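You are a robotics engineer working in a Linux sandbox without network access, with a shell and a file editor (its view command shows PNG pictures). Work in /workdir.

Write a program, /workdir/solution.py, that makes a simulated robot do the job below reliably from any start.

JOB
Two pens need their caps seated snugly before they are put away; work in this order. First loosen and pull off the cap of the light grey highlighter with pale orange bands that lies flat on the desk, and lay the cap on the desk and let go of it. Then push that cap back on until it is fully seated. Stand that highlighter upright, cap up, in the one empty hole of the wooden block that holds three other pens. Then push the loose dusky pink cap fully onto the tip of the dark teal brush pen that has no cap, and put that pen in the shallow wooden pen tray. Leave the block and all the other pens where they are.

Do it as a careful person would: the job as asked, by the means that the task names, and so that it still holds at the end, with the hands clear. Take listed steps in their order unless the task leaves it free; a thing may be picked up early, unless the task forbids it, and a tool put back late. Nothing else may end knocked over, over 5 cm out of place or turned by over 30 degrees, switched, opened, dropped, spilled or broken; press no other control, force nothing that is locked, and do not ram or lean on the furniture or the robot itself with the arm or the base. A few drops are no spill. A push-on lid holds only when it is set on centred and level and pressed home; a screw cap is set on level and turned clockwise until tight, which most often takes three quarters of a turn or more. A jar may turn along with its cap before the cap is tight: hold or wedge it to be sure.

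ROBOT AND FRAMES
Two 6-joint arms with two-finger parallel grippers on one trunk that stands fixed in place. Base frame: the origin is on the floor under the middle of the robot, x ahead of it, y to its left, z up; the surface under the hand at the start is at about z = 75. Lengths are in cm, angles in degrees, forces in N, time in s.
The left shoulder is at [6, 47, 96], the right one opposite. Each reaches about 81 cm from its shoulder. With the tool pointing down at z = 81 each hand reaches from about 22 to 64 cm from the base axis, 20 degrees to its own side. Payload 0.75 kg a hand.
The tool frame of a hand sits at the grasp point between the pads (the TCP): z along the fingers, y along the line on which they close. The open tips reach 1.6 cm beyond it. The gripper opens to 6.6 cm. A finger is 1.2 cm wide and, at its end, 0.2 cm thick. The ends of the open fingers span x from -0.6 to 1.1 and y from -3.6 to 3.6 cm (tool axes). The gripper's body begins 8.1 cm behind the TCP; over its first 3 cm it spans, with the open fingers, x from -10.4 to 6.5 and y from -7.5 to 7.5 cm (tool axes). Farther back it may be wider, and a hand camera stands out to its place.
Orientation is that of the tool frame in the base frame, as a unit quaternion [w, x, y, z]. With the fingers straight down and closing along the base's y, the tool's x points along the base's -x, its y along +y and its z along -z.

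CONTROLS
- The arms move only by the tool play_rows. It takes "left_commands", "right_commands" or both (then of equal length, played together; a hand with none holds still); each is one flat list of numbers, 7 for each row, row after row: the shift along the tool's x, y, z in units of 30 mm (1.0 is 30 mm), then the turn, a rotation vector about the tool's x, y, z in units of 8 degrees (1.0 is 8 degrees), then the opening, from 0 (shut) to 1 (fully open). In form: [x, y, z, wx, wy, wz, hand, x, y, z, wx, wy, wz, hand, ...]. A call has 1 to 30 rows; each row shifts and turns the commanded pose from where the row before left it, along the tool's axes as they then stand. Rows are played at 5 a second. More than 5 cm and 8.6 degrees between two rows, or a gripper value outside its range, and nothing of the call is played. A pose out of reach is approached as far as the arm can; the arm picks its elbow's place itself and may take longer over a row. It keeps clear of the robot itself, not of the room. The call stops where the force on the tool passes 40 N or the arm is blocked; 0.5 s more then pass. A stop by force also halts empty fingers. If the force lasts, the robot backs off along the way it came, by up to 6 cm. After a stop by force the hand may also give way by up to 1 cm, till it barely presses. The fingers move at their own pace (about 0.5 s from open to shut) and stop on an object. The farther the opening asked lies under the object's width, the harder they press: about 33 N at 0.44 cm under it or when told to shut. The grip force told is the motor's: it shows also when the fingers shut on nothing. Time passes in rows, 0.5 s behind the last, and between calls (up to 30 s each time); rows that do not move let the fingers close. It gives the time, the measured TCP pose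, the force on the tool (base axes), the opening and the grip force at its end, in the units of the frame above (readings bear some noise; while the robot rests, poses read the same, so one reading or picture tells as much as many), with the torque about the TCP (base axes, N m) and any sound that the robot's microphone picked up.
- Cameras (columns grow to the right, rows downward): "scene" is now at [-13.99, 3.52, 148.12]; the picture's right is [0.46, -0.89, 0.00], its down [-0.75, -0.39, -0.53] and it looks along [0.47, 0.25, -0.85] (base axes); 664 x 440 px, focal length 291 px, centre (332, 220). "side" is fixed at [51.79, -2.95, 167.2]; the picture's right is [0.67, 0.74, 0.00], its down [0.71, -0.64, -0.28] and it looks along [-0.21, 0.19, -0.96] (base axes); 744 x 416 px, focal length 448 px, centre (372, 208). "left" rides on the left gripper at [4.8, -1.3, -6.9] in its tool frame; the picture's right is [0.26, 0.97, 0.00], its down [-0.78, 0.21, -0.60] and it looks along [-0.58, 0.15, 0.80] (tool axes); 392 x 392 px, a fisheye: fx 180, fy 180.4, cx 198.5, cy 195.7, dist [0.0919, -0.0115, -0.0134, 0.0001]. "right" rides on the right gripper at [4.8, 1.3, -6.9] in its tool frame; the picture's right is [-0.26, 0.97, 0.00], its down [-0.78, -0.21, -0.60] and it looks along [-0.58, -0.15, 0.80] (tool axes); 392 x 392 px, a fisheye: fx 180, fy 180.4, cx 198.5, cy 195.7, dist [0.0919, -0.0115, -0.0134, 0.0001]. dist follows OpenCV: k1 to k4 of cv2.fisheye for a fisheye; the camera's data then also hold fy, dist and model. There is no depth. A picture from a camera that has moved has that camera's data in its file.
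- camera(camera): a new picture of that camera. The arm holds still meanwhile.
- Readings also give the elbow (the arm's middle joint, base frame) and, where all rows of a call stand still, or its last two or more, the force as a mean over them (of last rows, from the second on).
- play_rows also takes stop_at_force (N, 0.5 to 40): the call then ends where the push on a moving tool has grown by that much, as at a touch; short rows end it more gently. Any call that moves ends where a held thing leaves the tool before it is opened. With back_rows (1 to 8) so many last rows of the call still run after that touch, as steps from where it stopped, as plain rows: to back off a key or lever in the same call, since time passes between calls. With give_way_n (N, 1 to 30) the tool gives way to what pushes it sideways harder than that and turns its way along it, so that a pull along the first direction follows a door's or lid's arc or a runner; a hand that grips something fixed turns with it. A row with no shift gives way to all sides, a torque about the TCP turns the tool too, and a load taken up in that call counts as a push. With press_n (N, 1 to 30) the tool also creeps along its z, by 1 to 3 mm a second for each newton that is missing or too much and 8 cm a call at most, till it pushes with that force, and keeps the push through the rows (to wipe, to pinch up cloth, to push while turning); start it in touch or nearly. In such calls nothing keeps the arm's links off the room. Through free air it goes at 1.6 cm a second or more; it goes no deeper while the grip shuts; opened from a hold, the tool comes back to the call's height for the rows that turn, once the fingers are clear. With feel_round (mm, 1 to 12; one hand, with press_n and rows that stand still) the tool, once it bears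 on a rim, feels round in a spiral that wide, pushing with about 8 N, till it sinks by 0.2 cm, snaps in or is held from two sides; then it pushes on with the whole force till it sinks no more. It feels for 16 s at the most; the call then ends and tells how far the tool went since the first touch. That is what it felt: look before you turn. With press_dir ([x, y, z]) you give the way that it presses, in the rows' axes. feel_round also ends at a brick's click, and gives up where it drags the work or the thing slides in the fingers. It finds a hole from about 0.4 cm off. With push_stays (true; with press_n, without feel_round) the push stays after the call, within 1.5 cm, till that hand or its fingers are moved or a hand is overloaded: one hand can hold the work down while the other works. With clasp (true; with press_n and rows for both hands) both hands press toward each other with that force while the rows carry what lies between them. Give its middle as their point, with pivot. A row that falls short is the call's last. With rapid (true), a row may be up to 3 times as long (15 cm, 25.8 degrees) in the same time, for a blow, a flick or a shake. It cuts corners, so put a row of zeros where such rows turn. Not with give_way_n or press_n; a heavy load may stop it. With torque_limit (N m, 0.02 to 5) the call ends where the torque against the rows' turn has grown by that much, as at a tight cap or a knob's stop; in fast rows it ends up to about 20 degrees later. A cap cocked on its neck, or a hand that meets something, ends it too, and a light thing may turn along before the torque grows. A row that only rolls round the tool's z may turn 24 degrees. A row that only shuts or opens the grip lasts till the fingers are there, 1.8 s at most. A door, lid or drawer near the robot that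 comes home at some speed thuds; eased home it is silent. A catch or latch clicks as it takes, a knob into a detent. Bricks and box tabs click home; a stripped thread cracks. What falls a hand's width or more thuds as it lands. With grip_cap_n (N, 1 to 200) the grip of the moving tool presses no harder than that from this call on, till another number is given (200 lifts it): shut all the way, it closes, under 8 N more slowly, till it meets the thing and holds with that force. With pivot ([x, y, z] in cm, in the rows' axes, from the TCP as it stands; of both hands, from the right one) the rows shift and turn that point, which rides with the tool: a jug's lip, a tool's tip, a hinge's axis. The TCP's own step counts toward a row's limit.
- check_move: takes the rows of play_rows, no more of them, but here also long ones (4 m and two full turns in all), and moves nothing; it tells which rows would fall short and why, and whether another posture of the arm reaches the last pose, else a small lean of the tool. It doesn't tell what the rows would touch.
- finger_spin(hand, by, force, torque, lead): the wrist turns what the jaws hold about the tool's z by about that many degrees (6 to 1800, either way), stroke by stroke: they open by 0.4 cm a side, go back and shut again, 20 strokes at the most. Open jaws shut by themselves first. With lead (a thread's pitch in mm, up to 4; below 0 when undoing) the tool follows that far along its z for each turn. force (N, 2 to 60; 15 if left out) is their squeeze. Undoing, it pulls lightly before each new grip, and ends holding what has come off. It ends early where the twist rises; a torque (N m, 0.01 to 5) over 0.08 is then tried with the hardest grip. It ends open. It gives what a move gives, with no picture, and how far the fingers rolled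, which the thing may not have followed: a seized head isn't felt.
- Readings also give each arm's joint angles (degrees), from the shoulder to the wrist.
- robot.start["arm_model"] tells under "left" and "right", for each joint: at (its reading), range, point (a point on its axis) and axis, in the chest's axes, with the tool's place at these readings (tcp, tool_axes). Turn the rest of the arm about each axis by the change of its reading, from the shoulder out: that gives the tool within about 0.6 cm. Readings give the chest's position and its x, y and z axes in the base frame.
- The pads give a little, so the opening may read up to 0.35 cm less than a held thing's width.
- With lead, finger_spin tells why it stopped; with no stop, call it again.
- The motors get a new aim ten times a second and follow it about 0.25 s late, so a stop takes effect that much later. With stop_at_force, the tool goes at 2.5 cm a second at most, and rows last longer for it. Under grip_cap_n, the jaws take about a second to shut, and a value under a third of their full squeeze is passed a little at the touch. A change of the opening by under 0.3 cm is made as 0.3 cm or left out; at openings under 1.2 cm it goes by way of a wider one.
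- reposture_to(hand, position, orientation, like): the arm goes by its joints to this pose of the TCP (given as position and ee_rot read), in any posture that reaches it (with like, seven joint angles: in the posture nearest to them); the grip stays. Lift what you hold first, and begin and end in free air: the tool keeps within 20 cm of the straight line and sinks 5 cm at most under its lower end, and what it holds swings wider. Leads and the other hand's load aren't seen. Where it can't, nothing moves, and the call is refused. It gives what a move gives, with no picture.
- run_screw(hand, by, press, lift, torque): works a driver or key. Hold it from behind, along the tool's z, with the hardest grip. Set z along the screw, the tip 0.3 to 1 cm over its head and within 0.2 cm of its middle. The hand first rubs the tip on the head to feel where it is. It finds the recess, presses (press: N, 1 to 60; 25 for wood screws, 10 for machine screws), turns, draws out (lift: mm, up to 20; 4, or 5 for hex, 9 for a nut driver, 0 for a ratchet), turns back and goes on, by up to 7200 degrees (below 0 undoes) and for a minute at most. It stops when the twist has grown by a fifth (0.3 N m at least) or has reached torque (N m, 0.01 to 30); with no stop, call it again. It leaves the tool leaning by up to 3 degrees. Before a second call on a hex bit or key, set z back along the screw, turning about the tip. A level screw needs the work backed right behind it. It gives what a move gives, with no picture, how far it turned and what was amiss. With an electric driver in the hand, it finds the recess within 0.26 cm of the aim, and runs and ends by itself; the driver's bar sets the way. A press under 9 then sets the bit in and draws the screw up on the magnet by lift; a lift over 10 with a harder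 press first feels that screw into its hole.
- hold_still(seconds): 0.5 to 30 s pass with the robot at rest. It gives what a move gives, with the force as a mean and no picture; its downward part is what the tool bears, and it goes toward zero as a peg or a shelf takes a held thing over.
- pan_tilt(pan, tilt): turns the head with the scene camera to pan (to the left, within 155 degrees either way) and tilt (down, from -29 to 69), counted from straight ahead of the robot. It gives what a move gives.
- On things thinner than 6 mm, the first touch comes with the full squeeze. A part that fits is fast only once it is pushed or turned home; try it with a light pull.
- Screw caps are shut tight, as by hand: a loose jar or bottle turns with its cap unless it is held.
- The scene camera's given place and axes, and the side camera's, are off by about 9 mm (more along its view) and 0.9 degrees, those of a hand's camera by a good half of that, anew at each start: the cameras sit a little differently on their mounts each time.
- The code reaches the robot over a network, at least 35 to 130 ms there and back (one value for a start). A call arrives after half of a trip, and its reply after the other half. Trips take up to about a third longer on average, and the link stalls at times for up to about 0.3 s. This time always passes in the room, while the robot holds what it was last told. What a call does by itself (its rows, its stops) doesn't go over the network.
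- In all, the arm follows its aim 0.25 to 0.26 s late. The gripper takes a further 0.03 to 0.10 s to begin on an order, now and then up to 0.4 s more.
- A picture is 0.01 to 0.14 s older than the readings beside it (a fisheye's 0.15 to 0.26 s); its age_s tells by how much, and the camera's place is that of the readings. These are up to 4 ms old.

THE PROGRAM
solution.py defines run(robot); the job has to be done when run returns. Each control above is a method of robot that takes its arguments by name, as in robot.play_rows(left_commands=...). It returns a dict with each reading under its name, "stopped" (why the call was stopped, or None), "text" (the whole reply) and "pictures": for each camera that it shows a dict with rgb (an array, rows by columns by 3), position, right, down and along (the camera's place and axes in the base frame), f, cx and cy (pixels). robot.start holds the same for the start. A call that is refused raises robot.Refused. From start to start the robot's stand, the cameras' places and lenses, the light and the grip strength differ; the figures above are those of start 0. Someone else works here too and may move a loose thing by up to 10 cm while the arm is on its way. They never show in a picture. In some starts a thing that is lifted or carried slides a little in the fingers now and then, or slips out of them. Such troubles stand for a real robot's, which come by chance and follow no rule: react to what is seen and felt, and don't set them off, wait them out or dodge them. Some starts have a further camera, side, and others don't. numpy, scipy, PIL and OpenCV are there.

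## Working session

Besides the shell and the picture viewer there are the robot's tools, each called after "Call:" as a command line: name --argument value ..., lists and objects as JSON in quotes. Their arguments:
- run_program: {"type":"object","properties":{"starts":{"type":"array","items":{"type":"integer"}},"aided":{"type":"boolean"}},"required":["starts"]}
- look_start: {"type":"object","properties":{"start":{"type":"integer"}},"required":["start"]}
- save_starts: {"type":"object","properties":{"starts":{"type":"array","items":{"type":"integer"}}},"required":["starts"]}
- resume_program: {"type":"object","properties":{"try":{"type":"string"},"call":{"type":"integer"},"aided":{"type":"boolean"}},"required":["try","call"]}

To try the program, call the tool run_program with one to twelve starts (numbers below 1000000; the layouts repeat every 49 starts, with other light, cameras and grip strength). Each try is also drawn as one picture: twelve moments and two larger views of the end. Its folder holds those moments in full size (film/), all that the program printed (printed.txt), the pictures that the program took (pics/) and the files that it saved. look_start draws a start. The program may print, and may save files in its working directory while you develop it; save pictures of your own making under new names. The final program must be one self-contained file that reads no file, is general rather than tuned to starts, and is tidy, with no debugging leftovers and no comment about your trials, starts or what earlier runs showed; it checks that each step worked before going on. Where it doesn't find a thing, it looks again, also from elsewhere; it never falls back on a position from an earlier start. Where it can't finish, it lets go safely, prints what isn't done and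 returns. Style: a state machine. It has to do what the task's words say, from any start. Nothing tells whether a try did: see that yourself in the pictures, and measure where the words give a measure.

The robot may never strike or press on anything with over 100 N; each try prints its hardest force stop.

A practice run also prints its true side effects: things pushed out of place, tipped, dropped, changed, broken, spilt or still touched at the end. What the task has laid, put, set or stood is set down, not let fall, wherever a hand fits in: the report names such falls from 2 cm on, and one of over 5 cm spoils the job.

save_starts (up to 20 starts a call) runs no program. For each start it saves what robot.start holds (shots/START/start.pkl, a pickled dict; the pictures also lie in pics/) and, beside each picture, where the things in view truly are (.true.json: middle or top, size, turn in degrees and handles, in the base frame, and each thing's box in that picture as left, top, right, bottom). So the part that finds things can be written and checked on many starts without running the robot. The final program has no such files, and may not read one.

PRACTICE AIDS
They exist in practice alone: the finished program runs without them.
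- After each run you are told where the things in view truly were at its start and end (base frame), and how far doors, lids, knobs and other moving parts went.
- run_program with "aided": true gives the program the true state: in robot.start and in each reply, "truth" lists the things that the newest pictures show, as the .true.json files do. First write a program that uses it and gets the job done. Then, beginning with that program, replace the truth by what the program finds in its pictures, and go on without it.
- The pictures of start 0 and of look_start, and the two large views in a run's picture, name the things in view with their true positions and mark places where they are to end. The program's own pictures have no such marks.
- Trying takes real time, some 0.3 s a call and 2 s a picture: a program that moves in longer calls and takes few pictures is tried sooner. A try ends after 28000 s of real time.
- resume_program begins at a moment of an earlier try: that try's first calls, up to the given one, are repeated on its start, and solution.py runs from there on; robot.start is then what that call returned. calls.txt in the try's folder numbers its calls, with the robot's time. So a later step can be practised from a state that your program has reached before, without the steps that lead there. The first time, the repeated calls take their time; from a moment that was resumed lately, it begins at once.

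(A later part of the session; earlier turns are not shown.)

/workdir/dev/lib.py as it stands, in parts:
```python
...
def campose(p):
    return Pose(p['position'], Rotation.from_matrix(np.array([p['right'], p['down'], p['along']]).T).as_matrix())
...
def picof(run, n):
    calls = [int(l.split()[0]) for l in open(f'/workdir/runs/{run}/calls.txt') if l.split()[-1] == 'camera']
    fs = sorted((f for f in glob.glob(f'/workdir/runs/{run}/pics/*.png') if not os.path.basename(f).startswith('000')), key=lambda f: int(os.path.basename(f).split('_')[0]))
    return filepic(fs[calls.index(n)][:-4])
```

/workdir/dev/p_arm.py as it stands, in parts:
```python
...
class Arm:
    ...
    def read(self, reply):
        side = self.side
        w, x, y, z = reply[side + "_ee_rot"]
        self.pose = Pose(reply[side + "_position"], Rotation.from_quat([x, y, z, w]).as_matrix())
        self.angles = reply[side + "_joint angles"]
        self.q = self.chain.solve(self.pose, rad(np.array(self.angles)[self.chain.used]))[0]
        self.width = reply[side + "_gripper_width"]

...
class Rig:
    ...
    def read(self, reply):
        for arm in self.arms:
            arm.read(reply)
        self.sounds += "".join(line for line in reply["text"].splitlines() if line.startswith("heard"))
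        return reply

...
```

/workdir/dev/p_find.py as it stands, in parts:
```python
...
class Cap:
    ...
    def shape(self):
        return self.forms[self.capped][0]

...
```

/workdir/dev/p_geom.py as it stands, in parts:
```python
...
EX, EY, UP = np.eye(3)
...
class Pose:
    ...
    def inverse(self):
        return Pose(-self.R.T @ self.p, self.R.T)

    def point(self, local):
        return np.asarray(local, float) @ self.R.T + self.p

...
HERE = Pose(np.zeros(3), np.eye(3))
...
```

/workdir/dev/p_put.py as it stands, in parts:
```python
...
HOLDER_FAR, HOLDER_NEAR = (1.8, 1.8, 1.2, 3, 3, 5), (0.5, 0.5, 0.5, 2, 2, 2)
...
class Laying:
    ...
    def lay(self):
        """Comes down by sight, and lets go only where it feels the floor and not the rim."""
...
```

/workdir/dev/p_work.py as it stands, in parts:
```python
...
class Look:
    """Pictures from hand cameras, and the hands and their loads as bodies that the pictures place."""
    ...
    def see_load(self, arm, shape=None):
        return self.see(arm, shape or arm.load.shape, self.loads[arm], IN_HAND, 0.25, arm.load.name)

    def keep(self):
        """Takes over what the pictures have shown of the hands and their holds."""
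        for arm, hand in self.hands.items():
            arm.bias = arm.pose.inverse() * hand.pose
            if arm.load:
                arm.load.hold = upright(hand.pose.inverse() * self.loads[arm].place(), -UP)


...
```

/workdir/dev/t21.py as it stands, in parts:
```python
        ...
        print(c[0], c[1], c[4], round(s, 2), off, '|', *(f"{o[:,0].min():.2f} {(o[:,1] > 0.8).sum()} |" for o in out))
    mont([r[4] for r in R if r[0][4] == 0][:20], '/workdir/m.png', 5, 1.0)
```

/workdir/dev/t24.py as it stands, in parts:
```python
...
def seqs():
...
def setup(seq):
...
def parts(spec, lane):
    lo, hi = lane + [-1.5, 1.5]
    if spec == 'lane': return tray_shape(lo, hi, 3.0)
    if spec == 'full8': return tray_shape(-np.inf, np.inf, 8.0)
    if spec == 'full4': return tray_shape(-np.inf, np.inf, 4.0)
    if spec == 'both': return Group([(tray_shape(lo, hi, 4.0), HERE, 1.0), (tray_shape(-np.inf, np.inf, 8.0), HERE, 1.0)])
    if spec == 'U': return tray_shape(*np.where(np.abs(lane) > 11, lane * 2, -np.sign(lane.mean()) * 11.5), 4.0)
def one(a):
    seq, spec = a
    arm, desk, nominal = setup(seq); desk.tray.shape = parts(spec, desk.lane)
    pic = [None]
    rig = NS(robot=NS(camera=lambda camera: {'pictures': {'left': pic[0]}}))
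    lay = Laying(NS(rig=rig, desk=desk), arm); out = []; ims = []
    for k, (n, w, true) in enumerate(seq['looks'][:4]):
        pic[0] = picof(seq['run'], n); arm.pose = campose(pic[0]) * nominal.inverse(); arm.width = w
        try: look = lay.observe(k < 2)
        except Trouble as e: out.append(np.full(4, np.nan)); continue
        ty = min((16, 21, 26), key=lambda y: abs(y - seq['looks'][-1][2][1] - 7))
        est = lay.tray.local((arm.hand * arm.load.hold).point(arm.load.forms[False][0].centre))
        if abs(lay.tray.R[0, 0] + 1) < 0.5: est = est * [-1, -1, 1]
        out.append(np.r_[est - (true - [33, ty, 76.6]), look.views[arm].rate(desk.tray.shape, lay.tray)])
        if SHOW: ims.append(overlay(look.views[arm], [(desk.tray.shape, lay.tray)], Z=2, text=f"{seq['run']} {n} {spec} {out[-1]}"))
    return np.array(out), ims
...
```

```bash
cat /tmp/bash_jobs.1000/7ac62f00049e/std*
```

```text
real	11m22.068s
user	21m37.276s
sys	0m14.890s
1
022_start10        359 3 -0.99  0.47  0.89  0.50 |  0.09  0.02 -0.04  0.42 | -0.76 -0.05  0.14  0.47 |  0.11  0.04 -0.02  0.48 |
022_start1037      392 3 -0.05  0.06  0.42  0.43 |  0.19  0.02  0.41  0.38 |  0.17  0.00  0.38  0.41 |  0.40 -0.02  0.34  0.47 |
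022_start12        364 3  0.18 -0.03  0.14  0.38 | -0.11 -0.07  0.10  0.49 | -0.05 -0.03  0.11  0.45 |  0.00  0.01  0.10  0.43 |
022_start13        367 3  0.54 -0.01  0.21  0.33 | -0.12 -0.02  0.10  0.48 | -0.11  0.00  0.12  0.42 |  0.23  0.05  0.19  0.37 |
022_start777       292 3 -0.10 -0.01  0.02  0.43 | -0.09 -0.06  0.10  0.38 | -0.04 -0.05  0.07  0.41 | -0.06 -0.04  0.06  0.39 |
022_start8         295 3 -0.14 -0.01  0.10  0.38 | -0.14 -0.02  0.11  0.30 | -0.10 -0.00  0.12  0.34 | -0.20  0.02  0.07  0.29 |
023_start15        319 3  0.13 -0.03  0.06  0.53 |  0.11 -0.01  0.08  0.41 |  0.11 -0.02  0.08  0.48 |  0.12 -0.03  0.07  0.46 |
023_start17        326 3  0.67  0.12  1.14  0.42 | -0.06 -0.06  0.16  0.39 | -0.03 -0.03  0.23  0.43 |  0.09 -0.05  0.22  0.49 |
023_start19        304 3  0.62 -0.11  0.12  0.44 |  0.06 -0.03  0.06  0.41 |  0.03 -0.02  0.12  0.43 |  0.40 -0.09  0.08  0.46 |
023_start21        341 3  0.37 -0.00  0.59  0.50 |  0.09  0.01  0.56  0.43 |  0.12  0.02  0.55  0.46 |  0.17 -0.02  0.54  0.51 |
023_start22        297 3  0.08  0.10  0.12  0.39 | -0.15  0.06  0.05  0.35 | -0.12  0.07  0.05  0.37 | -0.09  0.13  0.07  0.31 |
023_start23        451 3  0.12  0.08  0.19  0.42 |  0.71  0.16  0.80  0.36 |  0.15  0.08  0.20  0.40 |  0.11  0.03  0.15  0.43 |
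023_start24        346 3 -0.21  0.11  0.06  0.40 | -0.22  0.09  0.06  0.33 | -0.20  0.12  0.07  0.36 |  0.14  0.74  0.93  0.29 |
024_start14        498 3 -0.26  0.02 -0.04  0.41 | -0.24  0.03 -0.07  0.33 | -0.22  0.01 -0.01  0.38 | -0.21  0.05 -0.06  0.33 |
024_start23        541 3 -0.64  0.06  0.74  0.51 |  0.03  0.05  0.28  0.41 |  0.03  0.06  0.28  0.46 |  0.03  0.06  0.29  0.44 |
024_start24        350 3  0.18 -0.10  0.28  0.36 | -0.11 -0.09  0.23  0.41 | -0.08 -0.08  0.23  0.39 | -0.05 -0.04  0.23  0.42 |
024_start25        300 3  0.33 -0.01  0.01  0.53 |  0.20 -0.02  0.16  0.41 |  0.21 -0.02  0.14  0.48 |  0.19 -0.00  0.15  0.45 |
024_start26        416 3 -0.37 -0.03  0.48  0.57 |  0.25 -0.03  0.15  0.43 |  0.26 -0.04  0.14  0.51 |  0.26 -0.04  0.14  0.49 |
024_start27        360 3 -0.20 -0.06  0.46  0.45 | -0.16 -0.17  0.47  0.39 | -0.16 -0.16  0.48  0.42 |  0.18  0.55  1.42  0.38 |
027_start14        306 3 -0.17 -0.02 -0.01  0.43 | -0.10 -0.02  0.02  0.35 | -0.10 -0.02  0.03  0.39 | -0.13  0.01  0.02  0.34 |
027_start23        283 3 -0.03  0.10  0.23  0.36 | -0.12  0.02  0.15  0.33 | -0.07  0.08  0.19  0.34 |  0.18  0.32  0.60  0.27 |
027_start26        322 3  0.16 -0.03  0.25  0.50 | -0.05 -0.03  0.19  0.44 | -0.02 -0.03  0.19  0.47 |  0.19 -0.05  0.24  0.53 |
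027_start27        300 3  0.50  0.04  1.51  0.48 | -0.01 -0.11  0.41  0.45 |  0.07 -0.06  0.53  0.43 |  0.24 -0.12  0.52  0.52 |
027_start28        317 3  0.14 -0.03  0.24  0.44 | -0.09 -0.00  0.19  0.41 | -0.01  0.00  0.16  0.41 | -0.05  0.02  0.18  0.38 |
027_start30        283 3  0.44 -0.03  0.29  0.47 |  0.14  0.05  0.26  0.43 |  0.15  0.05  0.26  0.44 |  0.36 -0.04  0.30  0.46 |
028_start2         351 3 -0.35  0.06  0.29  0.54 | -0.31  0.07  0.28  0.35 | -0.46  0.08  0.41  0.46 | -0.39  0.06  0.36  0.40 |
028_start3         391 3 -0.25  0.04  0.06  0.41 | -0.30 -0.06  0.05  0.36 | -0.24  0.01  0.07  0.39 | -0.12  0.05  0.11  0.37 |
028_start6         341 3 -0.48 -5.06 -0.30  0.34 | -0.25 -5.11 -0.17  0.31 | -0.09 -4.91 -0.16  0.34 | -0.27 -4.91 -0.13  0.35 |
028_start6         378 3  0.00 -4.19  0.05  0.34 | -0.04 -4.23  0.00  0.39 | -0.09 -5.09  0.05  0.34 | -0.41 -4.15  0.02  0.40 |
028_start7         495 3 -0.17 -0.05  0.03  0.43 | -0.04 -0.06  0.04  0.39 | -0.08 -0.08  0.01  0.41 | -0.03 -0.08  0.03  0.47 |
029_start4         430 3  0.38 -0.11 -0.08  0.39 | -0.06 -0.06 -0.07  0.34 |  0.01 -0.06 -0.07  0.37 |  0.03 -0.05 -0.02  0.42 |
029_start6         360 3  0.28 -0.08  0.13  0.51 | -0.05 -0.02  0.26  0.42 |  0.00 -0.05  0.10  0.47 |  0.13 -0.05  0.20  0.50 |
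029_start8         319 3 -0.14  0.07  0.03  0.37 | -0.13  0.08  0.03  0.28 | -0.16  0.08  0.03  0.33 | -0.17  0.08  0.02  0.26 |
029_start9         343 3 -0.25  0.07  0.13  0.38 | -0.14 -0.02  0.14  0.44 | -0.15 -0.00  0.18  0.41 | -0.08  0.04  0.20  0.37 |
030_start31        288 3  0.26  0.01  0.42  0.42 | -0.14  0.00  0.29  0.38 |  0.02  0.06  0.29  0.40 |  0.23 -0.02  0.37  0.43 |
030_start32        297 3  0.49 -0.10 -0.07  0.52 |  0.22 -0.07  0.14  0.42 |  0.24 -0.09  0.13  0.47 |  0.23 -0.08  0.13  0.46 |
030_start33        273 3  0.28  0.05 -0.07  0.52 |  0.21  0.04  0.01  0.42 |  0.21  0.03 -0.00  0.47 |  0.17  0.05  0.01  0.45 |
030_start34        327 3  0.48 -0.04  0.12  0.45 | -0.02  0.04  0.15  0.39 | -0.00  0.03  0.14  0.42 |  0.06  0.02  0.13  0.45 |
030_start35        287 3  0.38 -0.03  0.25  0.43 | -0.10 -0.02  0.16  0.41 | -0.10 -0.01  0.18  0.42 |  0.27 -0.02  0.24  0.47 |
030_start36        285 3  0.28 -0.04  0.21  0.47 |  0.01 -0.03  0.12  0.45 |  0.03 -0.03  0.13  0.47 |  0.13 -0.05  0.14  0.47 |
030_start37        273 3  0.42 -0.09  0.08  0.46 | -0.08 -0.05  0.01  0.42 | -0.06 -0.03  0.01  0.44 |  0.11 -0.07  0.05  0.50 |
030_start38        287 3  0.22  0.04  0.17  0.43 |  0.09  0.08  0.36  0.32 |  0.15  0.06  0.26  0.40 |  0.32  0.04  0.20  0.45 |
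032_start1480      270 3  0.10 -0.08  0.58  0.38 | -0.02 -0.02  0.56  0.30 | -0.01 -0.05  0.54  0.35 | -0.13 -0.14  0.57  0.34 |
032_start255       302 3  0.42 -0.02  0.60  0.40 |  1.34  0.63  3.03  0.29 |  0.39 -0.03  0.59  0.33 |  0.17  0.01  0.60  0.28 |
032_start39        341 3  0.13  0.61  0.90  0.29 | -0.09  0.03 -0.01  0.38 | -0.05  0.06  0.07  0.36 |  0.56  1.07  1.81  0.26 |
033_start1480      425 4  0.27  0.03  0.12  0.41 |  0.03  0.06  0.17  0.36 |  0.04  0.08  0.18  0.39 |  0.06  0.07  0.17  0.48 |
033_start255       382 8  1.31  0.17  1.35  0.39 |  0.14 -0.03  0.33  0.39 |  1.62  0.16  1.41  0.38 |  0.30 -0.08  0.30  0.47 |
033_start255       446 8  1.79  0.15  1.61  0.44 |  1.27 -0.17  0.28  0.44 |  1.31  0.08  1.28  0.40 |  0.78 -0.18  0.24  0.48 |
033_start255       507 4  1.62 -0.20  0.38  0.51 |  1.92 -0.22  0.41  0.46 |  1.92 -0.21  0.41  0.48 |  1.57 -0.19  0.43  0.57 |
033_start35        299 4  0.55 -0.02  0.52  0.43 |  0.33  0.10  0.84  0.40 |  0.37 -0.01  0.42  0.42 |  0.26 -0.01  0.37  0.44 |
033_start39        275 8  0.83  0.32  1.83  0.38 | -0.09  0.06  0.14  0.34 | -0.07  0.04  0.04  0.37 |  0.39  0.04  0.17  0.37 |
033_start39        340 8  0.90  0.28  1.20  0.38 | -0.11  0.03  0.05  0.40 | -0.12  0.04  0.06  0.43 | -0.11  0.03  0.05  0.49 |
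033_start40        317 4  0.39 -0.00  0.08  0.43 |  0.48  0.13  0.73  0.39 | -0.04  0.06  0.10  0.39 |  0.12  0.05  0.16  0.43 |
033_start41        307 4  0.01  0.04  0.15  0.38 | -0.22 -0.02  0.07  0.34 | -0.14  0.09  0.13  0.37 | -0.18  0.04  0.09  0.35 |
033_start43        492 4 -0.02 -0.00  0.19  0.42 |  0.68  0.07  0.68  0.36 |  0.11  0.02  0.21  0.39 |  0.25 -0.00  0.20  0.45 |
033_start44        287 4 -0.21  0.06  0.05  0.40 | -0.18 -0.03  0.10  0.39 | -0.15 -0.01  0.09  0.40 | -0.14 -0.00  0.11  0.35 |
033_start44        327 4 -0.22  0.15  0.04  0.38 | -0.17  0.01  0.04  0.54 | -0.08  0.06  0.04  0.47 |  0.14  0.14  0.07  0.43 |
033_start44        367 4 -0.21  0.26  0.05  0.39 | -0.04  0.27  0.06  0.56 | -0.13  0.21  0.06  0.47 |  0.13  0.31  0.08  0.44 |
033_start44        408 4 -0.18  0.36  0.06  0.39 | -0.19  0.27  0.07  0.47 | -0.15  0.30  0.07  0.45 |  0.05  0.41  0.11  0.40 |
033_start46        348 4  0.45  0.02  0.31  0.45 |  0.06  0.07  0.27  0.40 |  0.13  0.10  0.34  0.42 |  0.30  0.03  0.28  0.49 |
033_start47        314 4  0.02  0.06  0.17  0.39 | -0.11 -0.05  0.10  0.38 | -0.08 -0.02  0.12  0.38 | -0.07  0.02  0.11  0.33 |
033_start52        315 4  0.53 -0.06  0.20  0.48 | -0.01  0.01  0.23  0.41 | -0.02  0.01  0.22  0.44 |  0.33 -0.00  0.23  0.53 |
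033_start53        402 4  0.27 -0.09  0.23  0.50 | -0.02 -0.04  0.22  0.39 | -0.00 -0.03  0.25  0.43 |  0.28 -0.10  0.23  0.51 |
lane mean [ 0.19 -0.11  0.33  0.43] sd [0.47 0.83 0.43 0.06] max [1.79 5.06 1.83 0.57] nan 0
full8 mean [ 0.06 -0.14  0.24  0.39] sd [0.38 0.83 0.41 0.05] max [1.92 5.11 3.03 0.56] nan 0
both mean [ 0.05 -0.15  0.21  0.41] sd [0.39 0.88 0.26 0.04] max [1.92 5.09 1.41 0.51] nan 0
U mean [ 0.12 -0.1   0.24  0.42] sd [0.28 0.83 0.31 0.07] max [1.57 4.91 1.81 0.57] nan 0
```

```bash
cd /workdir/dev; export OMP_NUM_THREADS=1; cat > t25.py <<'E'
from t24 import *
def zb(seq):
    arm, desk, nominal = setup(seq); out=[]
    for n, w, true in seq['looks'][:3]:
        p = picof(seq['run'], n); arm.pose = campose(p) * nominal.inverse(); arm.width = w
        look = Look(NS(robot=NS(camera=lambda camera: {'pictures': {'left': p}})), arm)
        look.see_load(arm); look.keep(); arm.bias = HERE
        pen = arm.pose * arm.load.hold
        out.append(true - pen.point(arm.load.forms[False][0].centre))
    return np.array(out)
S = list(seqs()); R = np.array(Pool(4).map(zb, S))
print(R.mean(0), R.std(0), R.min(0), R.max(0), sep='\n')
E
time python t25.py
```

```text
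[[ 0.06 -0.06  0.01]
 [ 0.04 -0.03 -0.02]
 [ 0.03 -0.03 -0.02]]
[[0.3  0.44 0.26]
 [0.29 0.44 0.26]
 [0.28 0.45 0.25]]
[[-0.96 -0.92 -0.66]
 [-1.1  -0.85 -0.71]
 [-1.1  -0.93 -0.66]]
[[0.62 0.92 0.69]
 [0.55 0.88 0.59]
 [0.55 0.98 0.6 ]]
real	0m26.129s
user	0m48.592s
sys	0m1.144s
```

```bash
cd /workdir/dev; export OMP_NUM_THREADS=1; cat > v1.py <<'E'
_parts = parts
def parts(spec, lane):
    s = _parts(spec, lane); s.centre = EY * lane.mean(); return s
TRAY_FAR = (1.6, 1.0, 0.3, 2, 2, 3); HOLDER_NEAR = (0.5, 0.5, 0.2, 2, 2, 2)
E
python - <<'E'
import re
s=open('t24.py').read()
s=s.replace("ty = min((16, 21, 26), key=lambda y: abs(y - seq['looks'][-1][2][1] - 7))","ty = min((16, 21, 26), key=lambda y: abs(y - lay.tray.p[1]))")
s=s.replace("S = list(seqs());","S = [s for s in seqs() if (s['run'], s['looks'][0][0]) not in (('033_start255', 446), ('033_start255', 507))];")
open('t24.py','w').write(s)
E
nohup python t24.py v1.py lane full5 both > t24_v1.txt 2>&1 &
sed -i "s/if spec == 'full4': return tray_shape(-np.inf, np.inf, 4.0)/if spec == 'full5': return tray_shape(-np.inf, np.inf, 5.0)/" t24.py; sleep 1; pkill -f t24.py; sleep 1; nohup python t24.py v1.py lane full5 both > t24_v1.txt 2>&1 &
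cd /workdir/dev; cat p_cap.py; awk '/^== cap_brush/{p=1} p' ../runs/033_start1480/log.txt | grep -vE "SEE|move" | cut -c1-190 | sed -n '1,400p' | awk '/TROUBLE/{c++} c>=1' | head -70
```

```text
# ---------------------------------------------------------------- pulling a cap off and pushing it on

Stance = namedtuple("Stance", "worth roll pose balls")


class Capping:
    """One hand holds a pen and the other its cap, face to face over the desk."""

    def __init__(self, hands, pen, pen_arm):
        self.hands, self.rig, self.pen, self.cap = hands, hands.rig, pen, pen.cap
        self.pen_arm, self.cap_arm = pen_arm, hands.rig.other(pen_arm)

    def poses(self):
        return self.pen_arm.hand * self.pen.hold, self.cap_arm.hand * self.cap.hold

    def misfit(self):
        """The cap's mouth against the pen's shoulder: cm along the pen, cm aside, degrees of tilt."""
        pen, cap = self.poses()
        mouth = pen.local(cap.p)
        return mouth[0], norm(mouth[1:]), angle_between(pen.R[:, 0], cap.R[:, 0])

    def joined(self):
        """Whether the cap in the one hand may be over the tip in the other."""
        if self.cap_arm.load is not self.cap:
            return False
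        gap, aside, _ = self.misfit()
        return -2 < gap < self.pen.tip_length + 1 and aside < 2

    def stances(self, arm, frame, clearance):
        """The ways in which an arm can hold its part on an axis, rated by ease, room and the bare desk behind."""
        hold = self.pen.hold if arm is self.pen_arm else self.cap.hold
        for roll in range(-60, 61, 15):
            pose = rolled(frame, roll)
            hand = pose * hold.inverse()
            q = arm.chain.posture(hand)
            margin = arm.chain.margin(q)
            if margin < 3:
                continue
            balls, eye = arm.balls(q, 2.0, loaded=False), (hand * arm.mount).p
            rays = frame.point(np.outer((-2, 1, 4, 7), EX)) - eye
            backdrop = np.minimum(clearance(eye + rays * (DESK - eye[2]) / rays[:, 2:]), 3).mean()
            room = min(self.rig.room(balls), 3.8)
            if height(balls) > 3.5 and room > 1.8:
                yield Stance(2.4 * min(margin, 20) + 0.3 * margin + 6 * backdrop + 4 * room, roll, pose, balls)

    def plan(self):
        """Poses of pen and cap, joined, that both arms reach well and that their cameras see from two sides."""
        clearance, best = self.hands.desk.clearance(), (-np.inf, None, None)
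        for x, y, turn in product((35, 38, 41), range(-20, 5, 6), range(-20, 21, 10)):
            frame = level((x, y, DESK + 9), 90 * self.cap_arm.outward[1] + turn)
            for pen, cap in product(*(self.stances(arm, frame, clearance) for arm in (self.pen_arm, self.cap_arm))):
                askew = abs(abs(pen.roll - cap.roll) - 90)
                worth = pen.worth + cap.worth + min(clearance(frame.p[None])[0], 8) - 0.15 * askew + self.hands.whim()
                if askew < 20 and worth > best[0] and ball_gap(pen.balls, cap.balls) > 1.2:
                    best = (worth, pen.pose, cap.pose)
        if best[1] is None:
            raise Trouble("there is no room for both hands to work")
        return best[1:]

    def shows_cap(self):
        """Whether the camera of the pen's hand shows the cap on the pen."""
        look = Look(self.rig, self.pen_arm)
        view, pose = look.views[self.pen_arm], look.loads[self.pen_arm].place()
        bare, capped = (view.climb(self.pen.forms[form][1], pose, IN_HAND)[0] for form in (False, True))
        return capped > bare - 0.12

    def clasp(self):
        """The empty hand takes hold of the cap that is on the pen."""
        rig, arm, pen, cap = self.rig, self.cap_arm, self.pen, self.cap
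        cap.hold = hold_for(cap.grasp.places[0], cap.grasp.facing, 28)
        pen_pose, cap_pose = self.plan()
        rig.travel(self.pen_arm, pen_pose * pen.hold.inverse())
        if not self.shows_cap():
            pen.capped, pen.in_doubt = False, True
            raise Trouble(f"the {cap.name} has come off the pen")
        rig.grip(arm, 5.0)
        rig.travel(arm, cap_pose.shifted(7 * cap_pose.R[:, 2]) * cap.hold.inverse())
        for above, width, slack in ((3, 4.5, FAR), (1.2, 3.0, NEAR), (-0.15, 3.0, NEAR), (-0.15, 2.2, NEAR)):
            look = Look(rig, self.pen_arm, arm)
            look.see_load(self.pen_arm)
            look.see(arm, pen.shape, look.loads[self.pen_arm], slack, 0.35, pen.name)
            look.keep()
            seat = upright(self.poses()[0], cap_pose.R[:, 2])
            rig.grip(arm, width)
            rig.move({arm: seat.shifted(above * seat.R[:, 2]) * cap.hold.inverse()}, 0.12, 2)
        rig.grip(arm, 0)
        if not 0.6 < arm.width < 1.7:
            raise Trouble(f"the fingers missed the {cap.name}")
        cap.hold = cap.first_hold = centred(arm.hand.inverse() * self.poses()[0])
        arm.load, pen.capped, pen.in_doubt = cap, False, True

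    def observe(self, slack=NEAR, close=True):
        """Both cameras look at both things. Gives the misfit, and whether both cameras saw it."""
        pen_arm, cap_arm = self.pen_arm, self.cap_arm
        look, (pen, cap) = Look(self.rig, pen_arm, cap_arm), self.pen.with_cap_at(self.misfit()[0])
        look.see_load(pen_arm, pen)
        look.see_load(cap_arm, cap)
        look.see(cap_arm, pen, look.loads[pen_arm], slack, 0.25, self.pen.name)
        from_both_sides = close and look.see(pen_arm, cap, look.loads[cap_arm], slack, 0.3)
        look.keep()
        return *self.misfit(), from_both_sides

    def align(self, gap, free=True):
        """Brings pen and cap into line, the mouth so far from the shoulder. The arm that is more at ease moves."""
        pen, cap = self.poses()
        arm = max(self.rig.arms, key=lambda arm: arm.chain.margin(arm.q))
        own, other = (cap, slid(pen, gap)) if arm is self.cap_arm else (slid(pen, gap), cap)
        goal = arm.hand.turned(turning(own.R[:, 0], other.R[:, 0]), own.p).shifted(other.p - own.p)
        self.rig.move({arm: goal}, 0.1, 3, free)

    def draw_apart(self, stays=None):
        """Draws the cap straight off the tip, starting from poses of the hands."""
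        goals = dict(stays or {arm: arm.hand for arm in self.rig.arms})
        goals[self.cap_arm] = goals[self.cap_arm].shifted(self.poses()[0].R[:, 0] * (self.pen.tip_length + 2.5))
        self.rig.move(goals, free=False)

    def pull_off(self):
        rig, axis = self.rig, self.poses()[0].R[:, 0]
        stays = {arm: arm.hand for arm in rig.arms}
        parted = rig.squeeze({self.pen_arm: -axis, self.cap_arm: axis}, np.arange(2, 21.0),
                             lambda: "pop" in rig.sounds or self.misfit()[0] > 1.2)
        if not parted:
            self.let_go()
            raise Trouble(f"the {self.cap.name} does not come off")
        self.draw_apart(stays)
        if self.observe(close=False)[0] < self.pen.tip_length:
            raise Trouble(f"the {self.cap.name} is not clear of the pen")
        self.pen.in_doubt = False

    def meet(self):
        """Brings pen and cap face to face, the cap a little drawn back, so that its camera sees more of the pen."""
        pen_pose, cap_pose = self.plan()
        goals = {self.pen_arm: pen_pose * self.pen.hold.inverse(), self.cap_arm: cap_pose * self.cap.hold.inverse()}
        mover = max(goals, key=lambda arm: arm.chain.margin(arm.chain.posture(goals[arm])))
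        apart = cap_pose.R @ [self.pen.tip_length + 2, 0, 3]
        goals[mover] = goals[mover].shifted(apart if mover is self.cap_arm else -apart)
        for arm in (self.rig.other(mover), mover):
            self.rig.travel(arm, goals[arm])
        self.observe(FAR, False)

    def thread(self):
        """Slides the cap over the tip by sight: on while they are in line, back where the rim catches."""
        wanted = clear = self.pen.tip_length + 0.7
        over_nib = self.pen.tip[-1][0] + 0.4
        self.pen.in_doubt = True
        for _ in range(30):
            self.align(wanted, free=wanted >= over_nib)
            gap, aside, tilt, from_both_sides = self.observe()
            if gap < (0.7 if wanted > 0.1 else 1.05) and aside < 0.25:
                return
            if aside > 0.4:
                wanted = clear
            elif aside > 0.2 or gap > wanted + 0.45:
                wanted = min(gap + 0.5, clear)
            elif tilt < 2.5 and (wanted < over_nib or aside < 0.12 and from_both_sides):
                wanted = over_nib if wanted > over_nib + 0.3 else max(min(wanted, gap) - 1.2, 0.1)
        raise Trouble(f"the {self.cap.name} does not go over the tip")

    def press(self):
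        """Pushes the cap home till it snaps, and leaves it on the pen."""
        rig = self.rig
        for _ in range(3):
            axis = self.poses()[0].R[:, 0]
            snapped = rig.squeeze({self.pen_arm: axis, self.cap_arm: -axis}, np.arange(4, 27.0, 2),
                                  lambda: "snap" in rig.sounds)
            rig.play({arm: [arm.rest(arm.q)] * 2 for arm in rig.arms})
            if self.observe()[0] < 0.4 and snapped:
                self.let_go()
                self.pen.in_doubt = False
                return
            self.align(0.3, free=False)
        raise Trouble(f"the {self.cap.name} does not snap on")

    def let_go(self):
        """The cap stays on the pen, and its hand withdraws."""
        arm, away = self.cap_arm, self.poses()[1].R @ [0.4, 0, 1]
        arm.load, self.pen.capped = None, True
        self.rig.play({arm: [arm.rest(arm.q)] * 2 for arm in self.rig.arms})
        self.rig.grip(arm, 3.5)
        self.rig.move({arm: arm.hand.shifted(6 * away)}, free=False)
  TROUBLE 281 the brush pen slipped out of the fingers
== recover call 281 t 566.9 cpu 36
   travel 285 l to [29.65 42.   98.85] err [-0.24 -0.01 -0.95] margin 49 [ 12. -20. 124.  -0.  77.  12.]
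  place [ 37.08 -16.2   75.64] hd 150.0 el 0.0
   travel 288 r to [ 34.76 -14.84  79.31] err [-0.31 -0.73 -0.89] margin 37 [ 61.  32. 104. -35.  52. -65.]
  rests pink cap 0.01
   look 300 [0.76]
      r w 5.46 bias [ 0.14 -0.16 -0.11] [ 0.23 -0.78  0.09]
  recognised pink cap False [ 34.9  -15.15  75.64] hd 150.2 el -0.0 true [34.9, -14.7, 75.6] y-119.0 t90
   travel 302 r to [ 29.65 -42.    98.85] err [ 0.08 -0.1  -0.3 ] margin 48 [ 12. -20. 122.  -0.  78.  11.]
== clear call 302 t 629.5 cpu 36
== survey call 302 t 629.5 cpu 36
  tray (array([-12.  ,  -2.25]), '[35.33 15.98 76.6 ] hd 0.1 el -0.0', 0.52)
  find brush pen True [ 44.71 -19.39  75.5 ] hd 151.0 el 0.0 0.74 true [41.5, -18.4, 75.6] y-119.0 t90
== examine call 304 t 630.6 cpu 38
   travel 306 r to [ 44.71 -19.39  83.5 ] err [-0.12 -0.25 -0.15] margin 38 [ 47.  29.  97. -34.  53. -83.]
   look 307 [0.83]
      r w 5.46 bias [ 1.07 -0.44  0.74] [0.75 0.2  0.64]
  recognised brush pen True [ 42.17 -18.82  75.51] hd 150.4 el -0.1 true [41.5, -18.4, 75.6] y-119.0 t90
== clear call 307 t 641.8 cpu 39
   travel 309 r to [ 29.65 -42.    98.85] err [-0.01  0.   -0.52] margin 48 [ 12. -20. 123.  -0.  78.  12.]
== survey call 309 t 651.4 cpu 39
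  tray (array([-12.  ,  -2.25]), '[35.33 15.98 76.6 ] hd 0.1 el -0.0', 0.53)
  find brush pen True [ 43.25 -18.53  75.64] hd 149.8 el 0.0 0.87 true [41.5, -18.4, 75.6] y-119.0 t90
== cap_brush call 311 t 652.5 cpu 41
   travel 312 r to [ 43.25 -18.53  83.64] err [-0.04 -0.18  0.2 ] margin 29 [27. 41. 73. 23. 83. 50.]
   look 313 [0.82]
      r w 5.46 bias [-0.96  0.27 -0.09] [-0.98 -0.38  0.67]
  recognised brush pen True [ 41.88 -18.06  75.65] hd 151.0 el -0.1 true [41.5, -18.4, 75.6] y-119.0 t90
  pinch brush pen right 19.1 hold at -4.63 y 0.00 deep -0.00 lean 28.0 yaw 0.0 roll 0
   look 317 [0.8]
      r w 4.46 bias [-0.95  0.36 -0.25] [-1.06  0.16  0.64]
   look 321 [0.78]
      r w 2.76 bias [-0.93  0.38 -0.22] [-1.03  0.32  0.56]
   look 327 [0.69]
      r w 0.91 bias [-0.93  0.38 -0.22] [-1.03  0.32  0.56] hold at -4.64 y -0.03 deep 0.17 lean 27.2 yaw 0.1 true [41.4, -18.5, 79.9] y-119.0 t90
  place [ 29.   -16.62  75.64] hd -90.0 el 0.0
   travel 329 r to [ 28.97 -11.98  79.31] err [-0.07 -0.04  0.2 ] margin 27 [ 63.  43.  78. -12.  83. -23.]
  rests brush pen 0.15
   look 343 [0.86]
      r w 5.5 bias [-0.1  -0.11  0.11] [0.24 1.67 0.01]
  recognised brush pen True [ 28.69 -11.93  75.64] hd -89.9 el -0.0 true [28.9, -10.8, 75.6] y0.0 t90
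   travel 345 r to [ 20.72 -19.94  96.43] err [ 0.15  0.14 -0.21] margin 29 [ 68.  11.  98. -10.  97. -21.]
   travel 347 l to [ 30.08 -14.36  83.52] err [-0.15  0.33 -0.67] margin 13 [ 62.  57.  45.  24.  60. 146.]
   look 348 [0.89]
      l w 5.5 bias [ 0.72  0.23 -0.39] [-0.06  2.73 -0.86]
  recognised brush pen True [ 28.97 -11.27  75.65] hd -91.9 el -0.1 true [28.9, -10.8, 75.6] y0.0 t90
  pinch brush pen left 11.9 hold at -2.20 y 0.00 deep -0.00 lean 28.0 yaw 0.0 roll -10
   look 352 [0.83]
      l w 4.5 bias [ 0.53  0.05 -0.72] [ 0.16  4.98 -0.96]
   look 356 [0.8]
      l w 2.81 bias [ 0.58  0.09 -0.72] [ 0.11  4.93 -0.9 ]
   look 362 [0.74]
      l w 0.9 bias [ 0.58  0.09 -0.72] [ 0.11  4.93 -0.9 ] hold at -2.52 y -0.00 deep 0.42 lean 27.6 yaw -0.3 true [28.9, -10.5, 79.9] y0.0 t90
  meeting [ 38. -14.  84.] hd -90.0 el 0.0 ups [-0.87 -0.    0.5 ] [0.5  0.   0.87]
  TROUBLE 362 the left arm cannot reach that far
  TROUBLE 362 the left arm cannot reach that far
   travel 367 l to [ 37.64 -11.48  84.21] err [-0.34  0.18 -0.59] margin 21 [  72.   49.   78.  -93.   36. -139.]
   travel 372 r to [ 41.5  -16.8   90.06] err [ 0.02 -0.06 -0.04] margin 37 [ 24.  33.  80.  37.  84. 112.]
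   look 374 [0.71, 0.75]
      l w 0.9 bias [ 0.04  0.34 -0.49] [-0.44  0.99  0.61] hold at -2.52 y 0.00 deep 0.44 lean 27.6 yaw 0.1 true [36.7, -8.2, 82.8] y174.0 t88
      r w 5.0 bias [-0.04  0.46 -0.38] [-0.73 -0.57 -0.68]
   look 378 [0.71, 0.72]
      l w 0.9 bias [ 0.03  0.25 -0.47] [-0.99  1.17  1.72] hold at -2.52 y 0.00 deep 0.44 lean 27.6 yaw 0.1 true [36.7, -8.2, 82.8] y174.0 t88
      r w 4.5 bias [-0.08  0.43 -0.3 ] [-0.6  -1.96 -0.87]
   look 382 [0.62, 0.67]
      l w 0.9 bias [ 0.02  0.23 -0.44] [-1.11  1.1   1.95] hold at -2.49 y -0.00 deep 0.40 lean 27.2 yaw -0.2 true [36.7, -8.2, 82.9] y174.0 t88
      r w 3.0 bias [-0.09  0.4  -0.28] [-0.6  -2.27 -0.85]
   look 385 [0.51, 0.65]
      l w 0.9 bias [-0.01  0.21 -0.34] [-1.17  0.5   2.09] hold at -2.38 y -0.01 deep 0.25 lean 26.0 yaw -0.3 true [36.7, -8.2, 82.9] y174.0 t88
```

```bash
cd /workdir/dev; grep -n "" ../runs/033_start1480/calls.txt | sed -n '270,312p' | cut -c1-120; awk '/^== cap_brush/{p=1} p' ../runs/033_start1480/log.txt | grep -vE "SEE" | cut -c1-190 | grep -B14 -m1 "TROUBLE 281"; ls ../runs/033_start1480/film; python - <<'E'
import json
T=json.load(open('/workdir/shots/10/pics/000_scene.true.json'))['things']
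for t in T: print(t['name'], t.get('centre') or t.get('top'), t.get('size'), t.get('yaw'))
E
```

```text
270:270 556.3 s play_rows
271:271 558.1 s play_rows
272:272 558.2 s camera
273:273 558.3 s camera
274:274 559.6 s play_rows
275:275 560.7 s play_rows
276:276 561.7 s play_rows
277:277 562.7 s play_rows
278:278 563.7 s play_rows
279:279 565.2 s play_rows
280:280 566.1 s reposture_to
281:281 566.9 s reposture_to
282:282 568.0 s hold_still
283:283 569.6 s play_rows
284:284 572.4 s play_rows
285:285 579.0 s play_rows
286:286 585.9 s play_rows
287:287 592.5 s play_rows
288:288 597.7 s play_rows
289:289 600.1 s play_rows
290:290 601.9 s play_rows
291:291 603.8 s play_rows
292:292 605.6 s play_rows
293:293 607.5 s play_rows
294:294 609.7 s play_rows
295:295 610.5 s play_rows
296:296 613.0 s play_rows
297:297 615.8 s play_rows
298:298 618.2 s play_rows
299:299 621.0 s play_rows
300:300 621.1 s camera
301:301 627.9 s play_rows
302:302 629.5 s play_rows
303:303 630.6 s pan_tilt
304:304 630.6 s camera
305:305 639.2 s play_rows
306:306 641.8 s play_rows
307:307 641.9 s camera
308:308 649.0 s play_rows
309:309 651.4 s play_rows
310:310 652.5 s pan_tilt
311:311 652.6 s camera
312:312 659.8 s play_rows
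      r w 1.19 bias [-0.01  0.33  0.49] [-0.39  0.15 -0.22] hold at 2.73 y -0.01 deep 0.15 lean 27.1 yaw -0.1 true [38.9, -13.6, 85.0] y-21.0 t87
  MISFIT [2.82 0.1  0.69 1.  ] true gap 2.92
   move 267 r err [-0.02 -0.01  0.02] 0.1deg at [ 39.54 -12.55  85.01]
   look 269 [0.65, 0.61, 0.4, 0.51]
      l w 0.88 bias [ 0.31 -0.33 -0.35] [ 0.21  1.2  -0.98] hold at -2.17 y -0.08 deep 0.24 lean 9.9 yaw 0.4 true [42.4, -3.8, 84.5] y-19.0 t88
      r w 1.19 bias [0.02 0.3  0.48] [-0.43  0.17 -0.11] hold at 2.68 y -0.02 deep 0.13 lean 27.5 yaw 0.0 true [39.3, -12.4, 84.9] y-21.0 t88
  MISFIT [1.64 0.07 0.46 1.  ] true gap 1.65
   move 271 r err [-0.06 -0.03 -0.02] 0.2deg at [ 39.91 -11.42  84.97]
   look 273 [0.57, 0.62, 0.34, 0.5]
      l w 0.88 bias [ 0.29 -0.29 -0.34] [ 0.2   1.64 -1.05] hold at -2.08 y -0.09 deep 0.21 lean 10.7 yaw 0.6 true [42.4, -3.8, 84.5] y-19.0 t88
      r w 1.19 bias [0.02 0.3  0.44] [-0.25  0.41 -0.48] hold at 2.69 y -0.02 deep 0.17 lean 27.2 yaw 0.4 true [39.6, -11.3, 84.8] y-21.0 t88
  MISFIT [0.59 0.05 0.36 1.  ] true gap 0.51
  !! 278 play_rows None ['heard: snap']
  !! 279 play_rows stopped in row 2 (left hand): the held thing left the tool; the commanded pose is now the measured one []
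  TROUBLE 281 the brush pen slipped out of the fingers
00_0s.png
01_39s.png
02_86s.png
03_131s.png
04_193s.png
05_271s.png
06_341s.png
07_451s.png
08_628s.png
09_727s.png
10_854s.png
11_961s.png
apricot highlighter [54.2, -13.0, 75.6] [1.1, 1.1, 12.4] -90.0
marker stand's hole [52.0, -5.9, 75.4] [1.4, 1.4] -90.0
rose brush pen [54.0, 13.0, 75.5] [1.0, 1.0, 17.9] -90.0
pen tray [33.0, 16.0, 75.5] [24.0, 19.8] -90.0
cocoa pen cap [40.1, 18.4, 76.1] [1.4, 1.2, 4.8] -90.0
mist pen cap [40.2, 16.3, 76.1] [1.4, 1.2, 4.8] -90.0
sky pen cap [40.0, 20.4, 76.1] [1.4, 1.2, 4.8] -90.0
brick pen cap [40.0, 14.3, 76.1] [1.4, 1.2, 4.8] -90.0
plum pen cap [40.2, 22.5, 76.1] [1.4, 1.2, 4.8] -90.0
cocoa brush pen [32.6, 18.4, 76.0] [1.0, 1.0, 17.9] -90.0
mist brush pen [32.7, 16.3, 76.0] [1.0, 1.0, 17.9] -90.0
sky brush pen [32.5, 20.4, 76.0] [1.0, 1.0, 17.9] -90.0
brick brush pen [32.5, 14.3, 76.0] [1.0, 1.0, 17.9] -90.0
plum brush pen [32.7, 22.5, 76.0] [1.0, 1.0, 17.9] -90.0
coral pen cap [40.1, 24.5, 76.1] [1.4, 1.2, 4.8] -90.0
pen tray [33.0, 16.0, 75.8] [25.0, 20.8, 1.6] -90.0
```

View /workdir/runs/033_start1480/film.png

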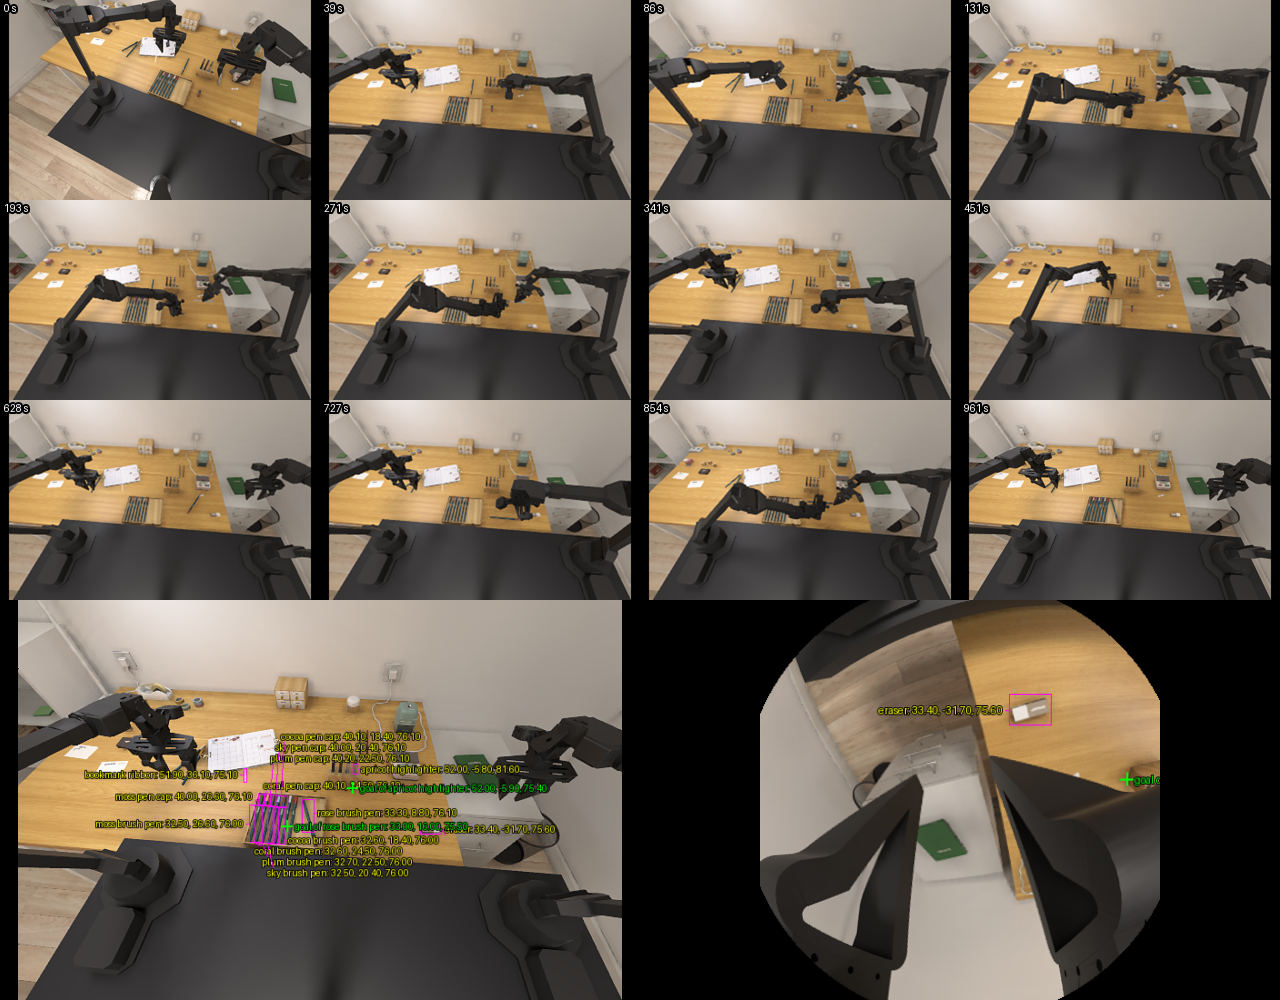

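```bash
cd /workdir/runs/033_start1480; python - <<'E'
import cv2,numpy as np
ims=[]
for f in ['07_451s','08_628s','09_727s','10_854s']:
    im=cv2.imread(f'film/{f}.png'); h,w=im.shape[:2]
    c=im[int(h*.3):int(h*.75),int(w*.4):int(w*.9)]
    c=cv2.resize(c,None,fx=2,fy=2,interpolation=cv2.INTER_CUBIC); cv2.putText(c,f,(5,20),0,.7,(0,0,255),2); ims.append(c)
cv2.imwrite('/workdir/m.png',np.vstack([np.hstack(ims[:2]),np.hstack(ims[2:])]))
E
cat /workdir/dev/t24_v1.txt | tail -5
```

```text
(no output)
```

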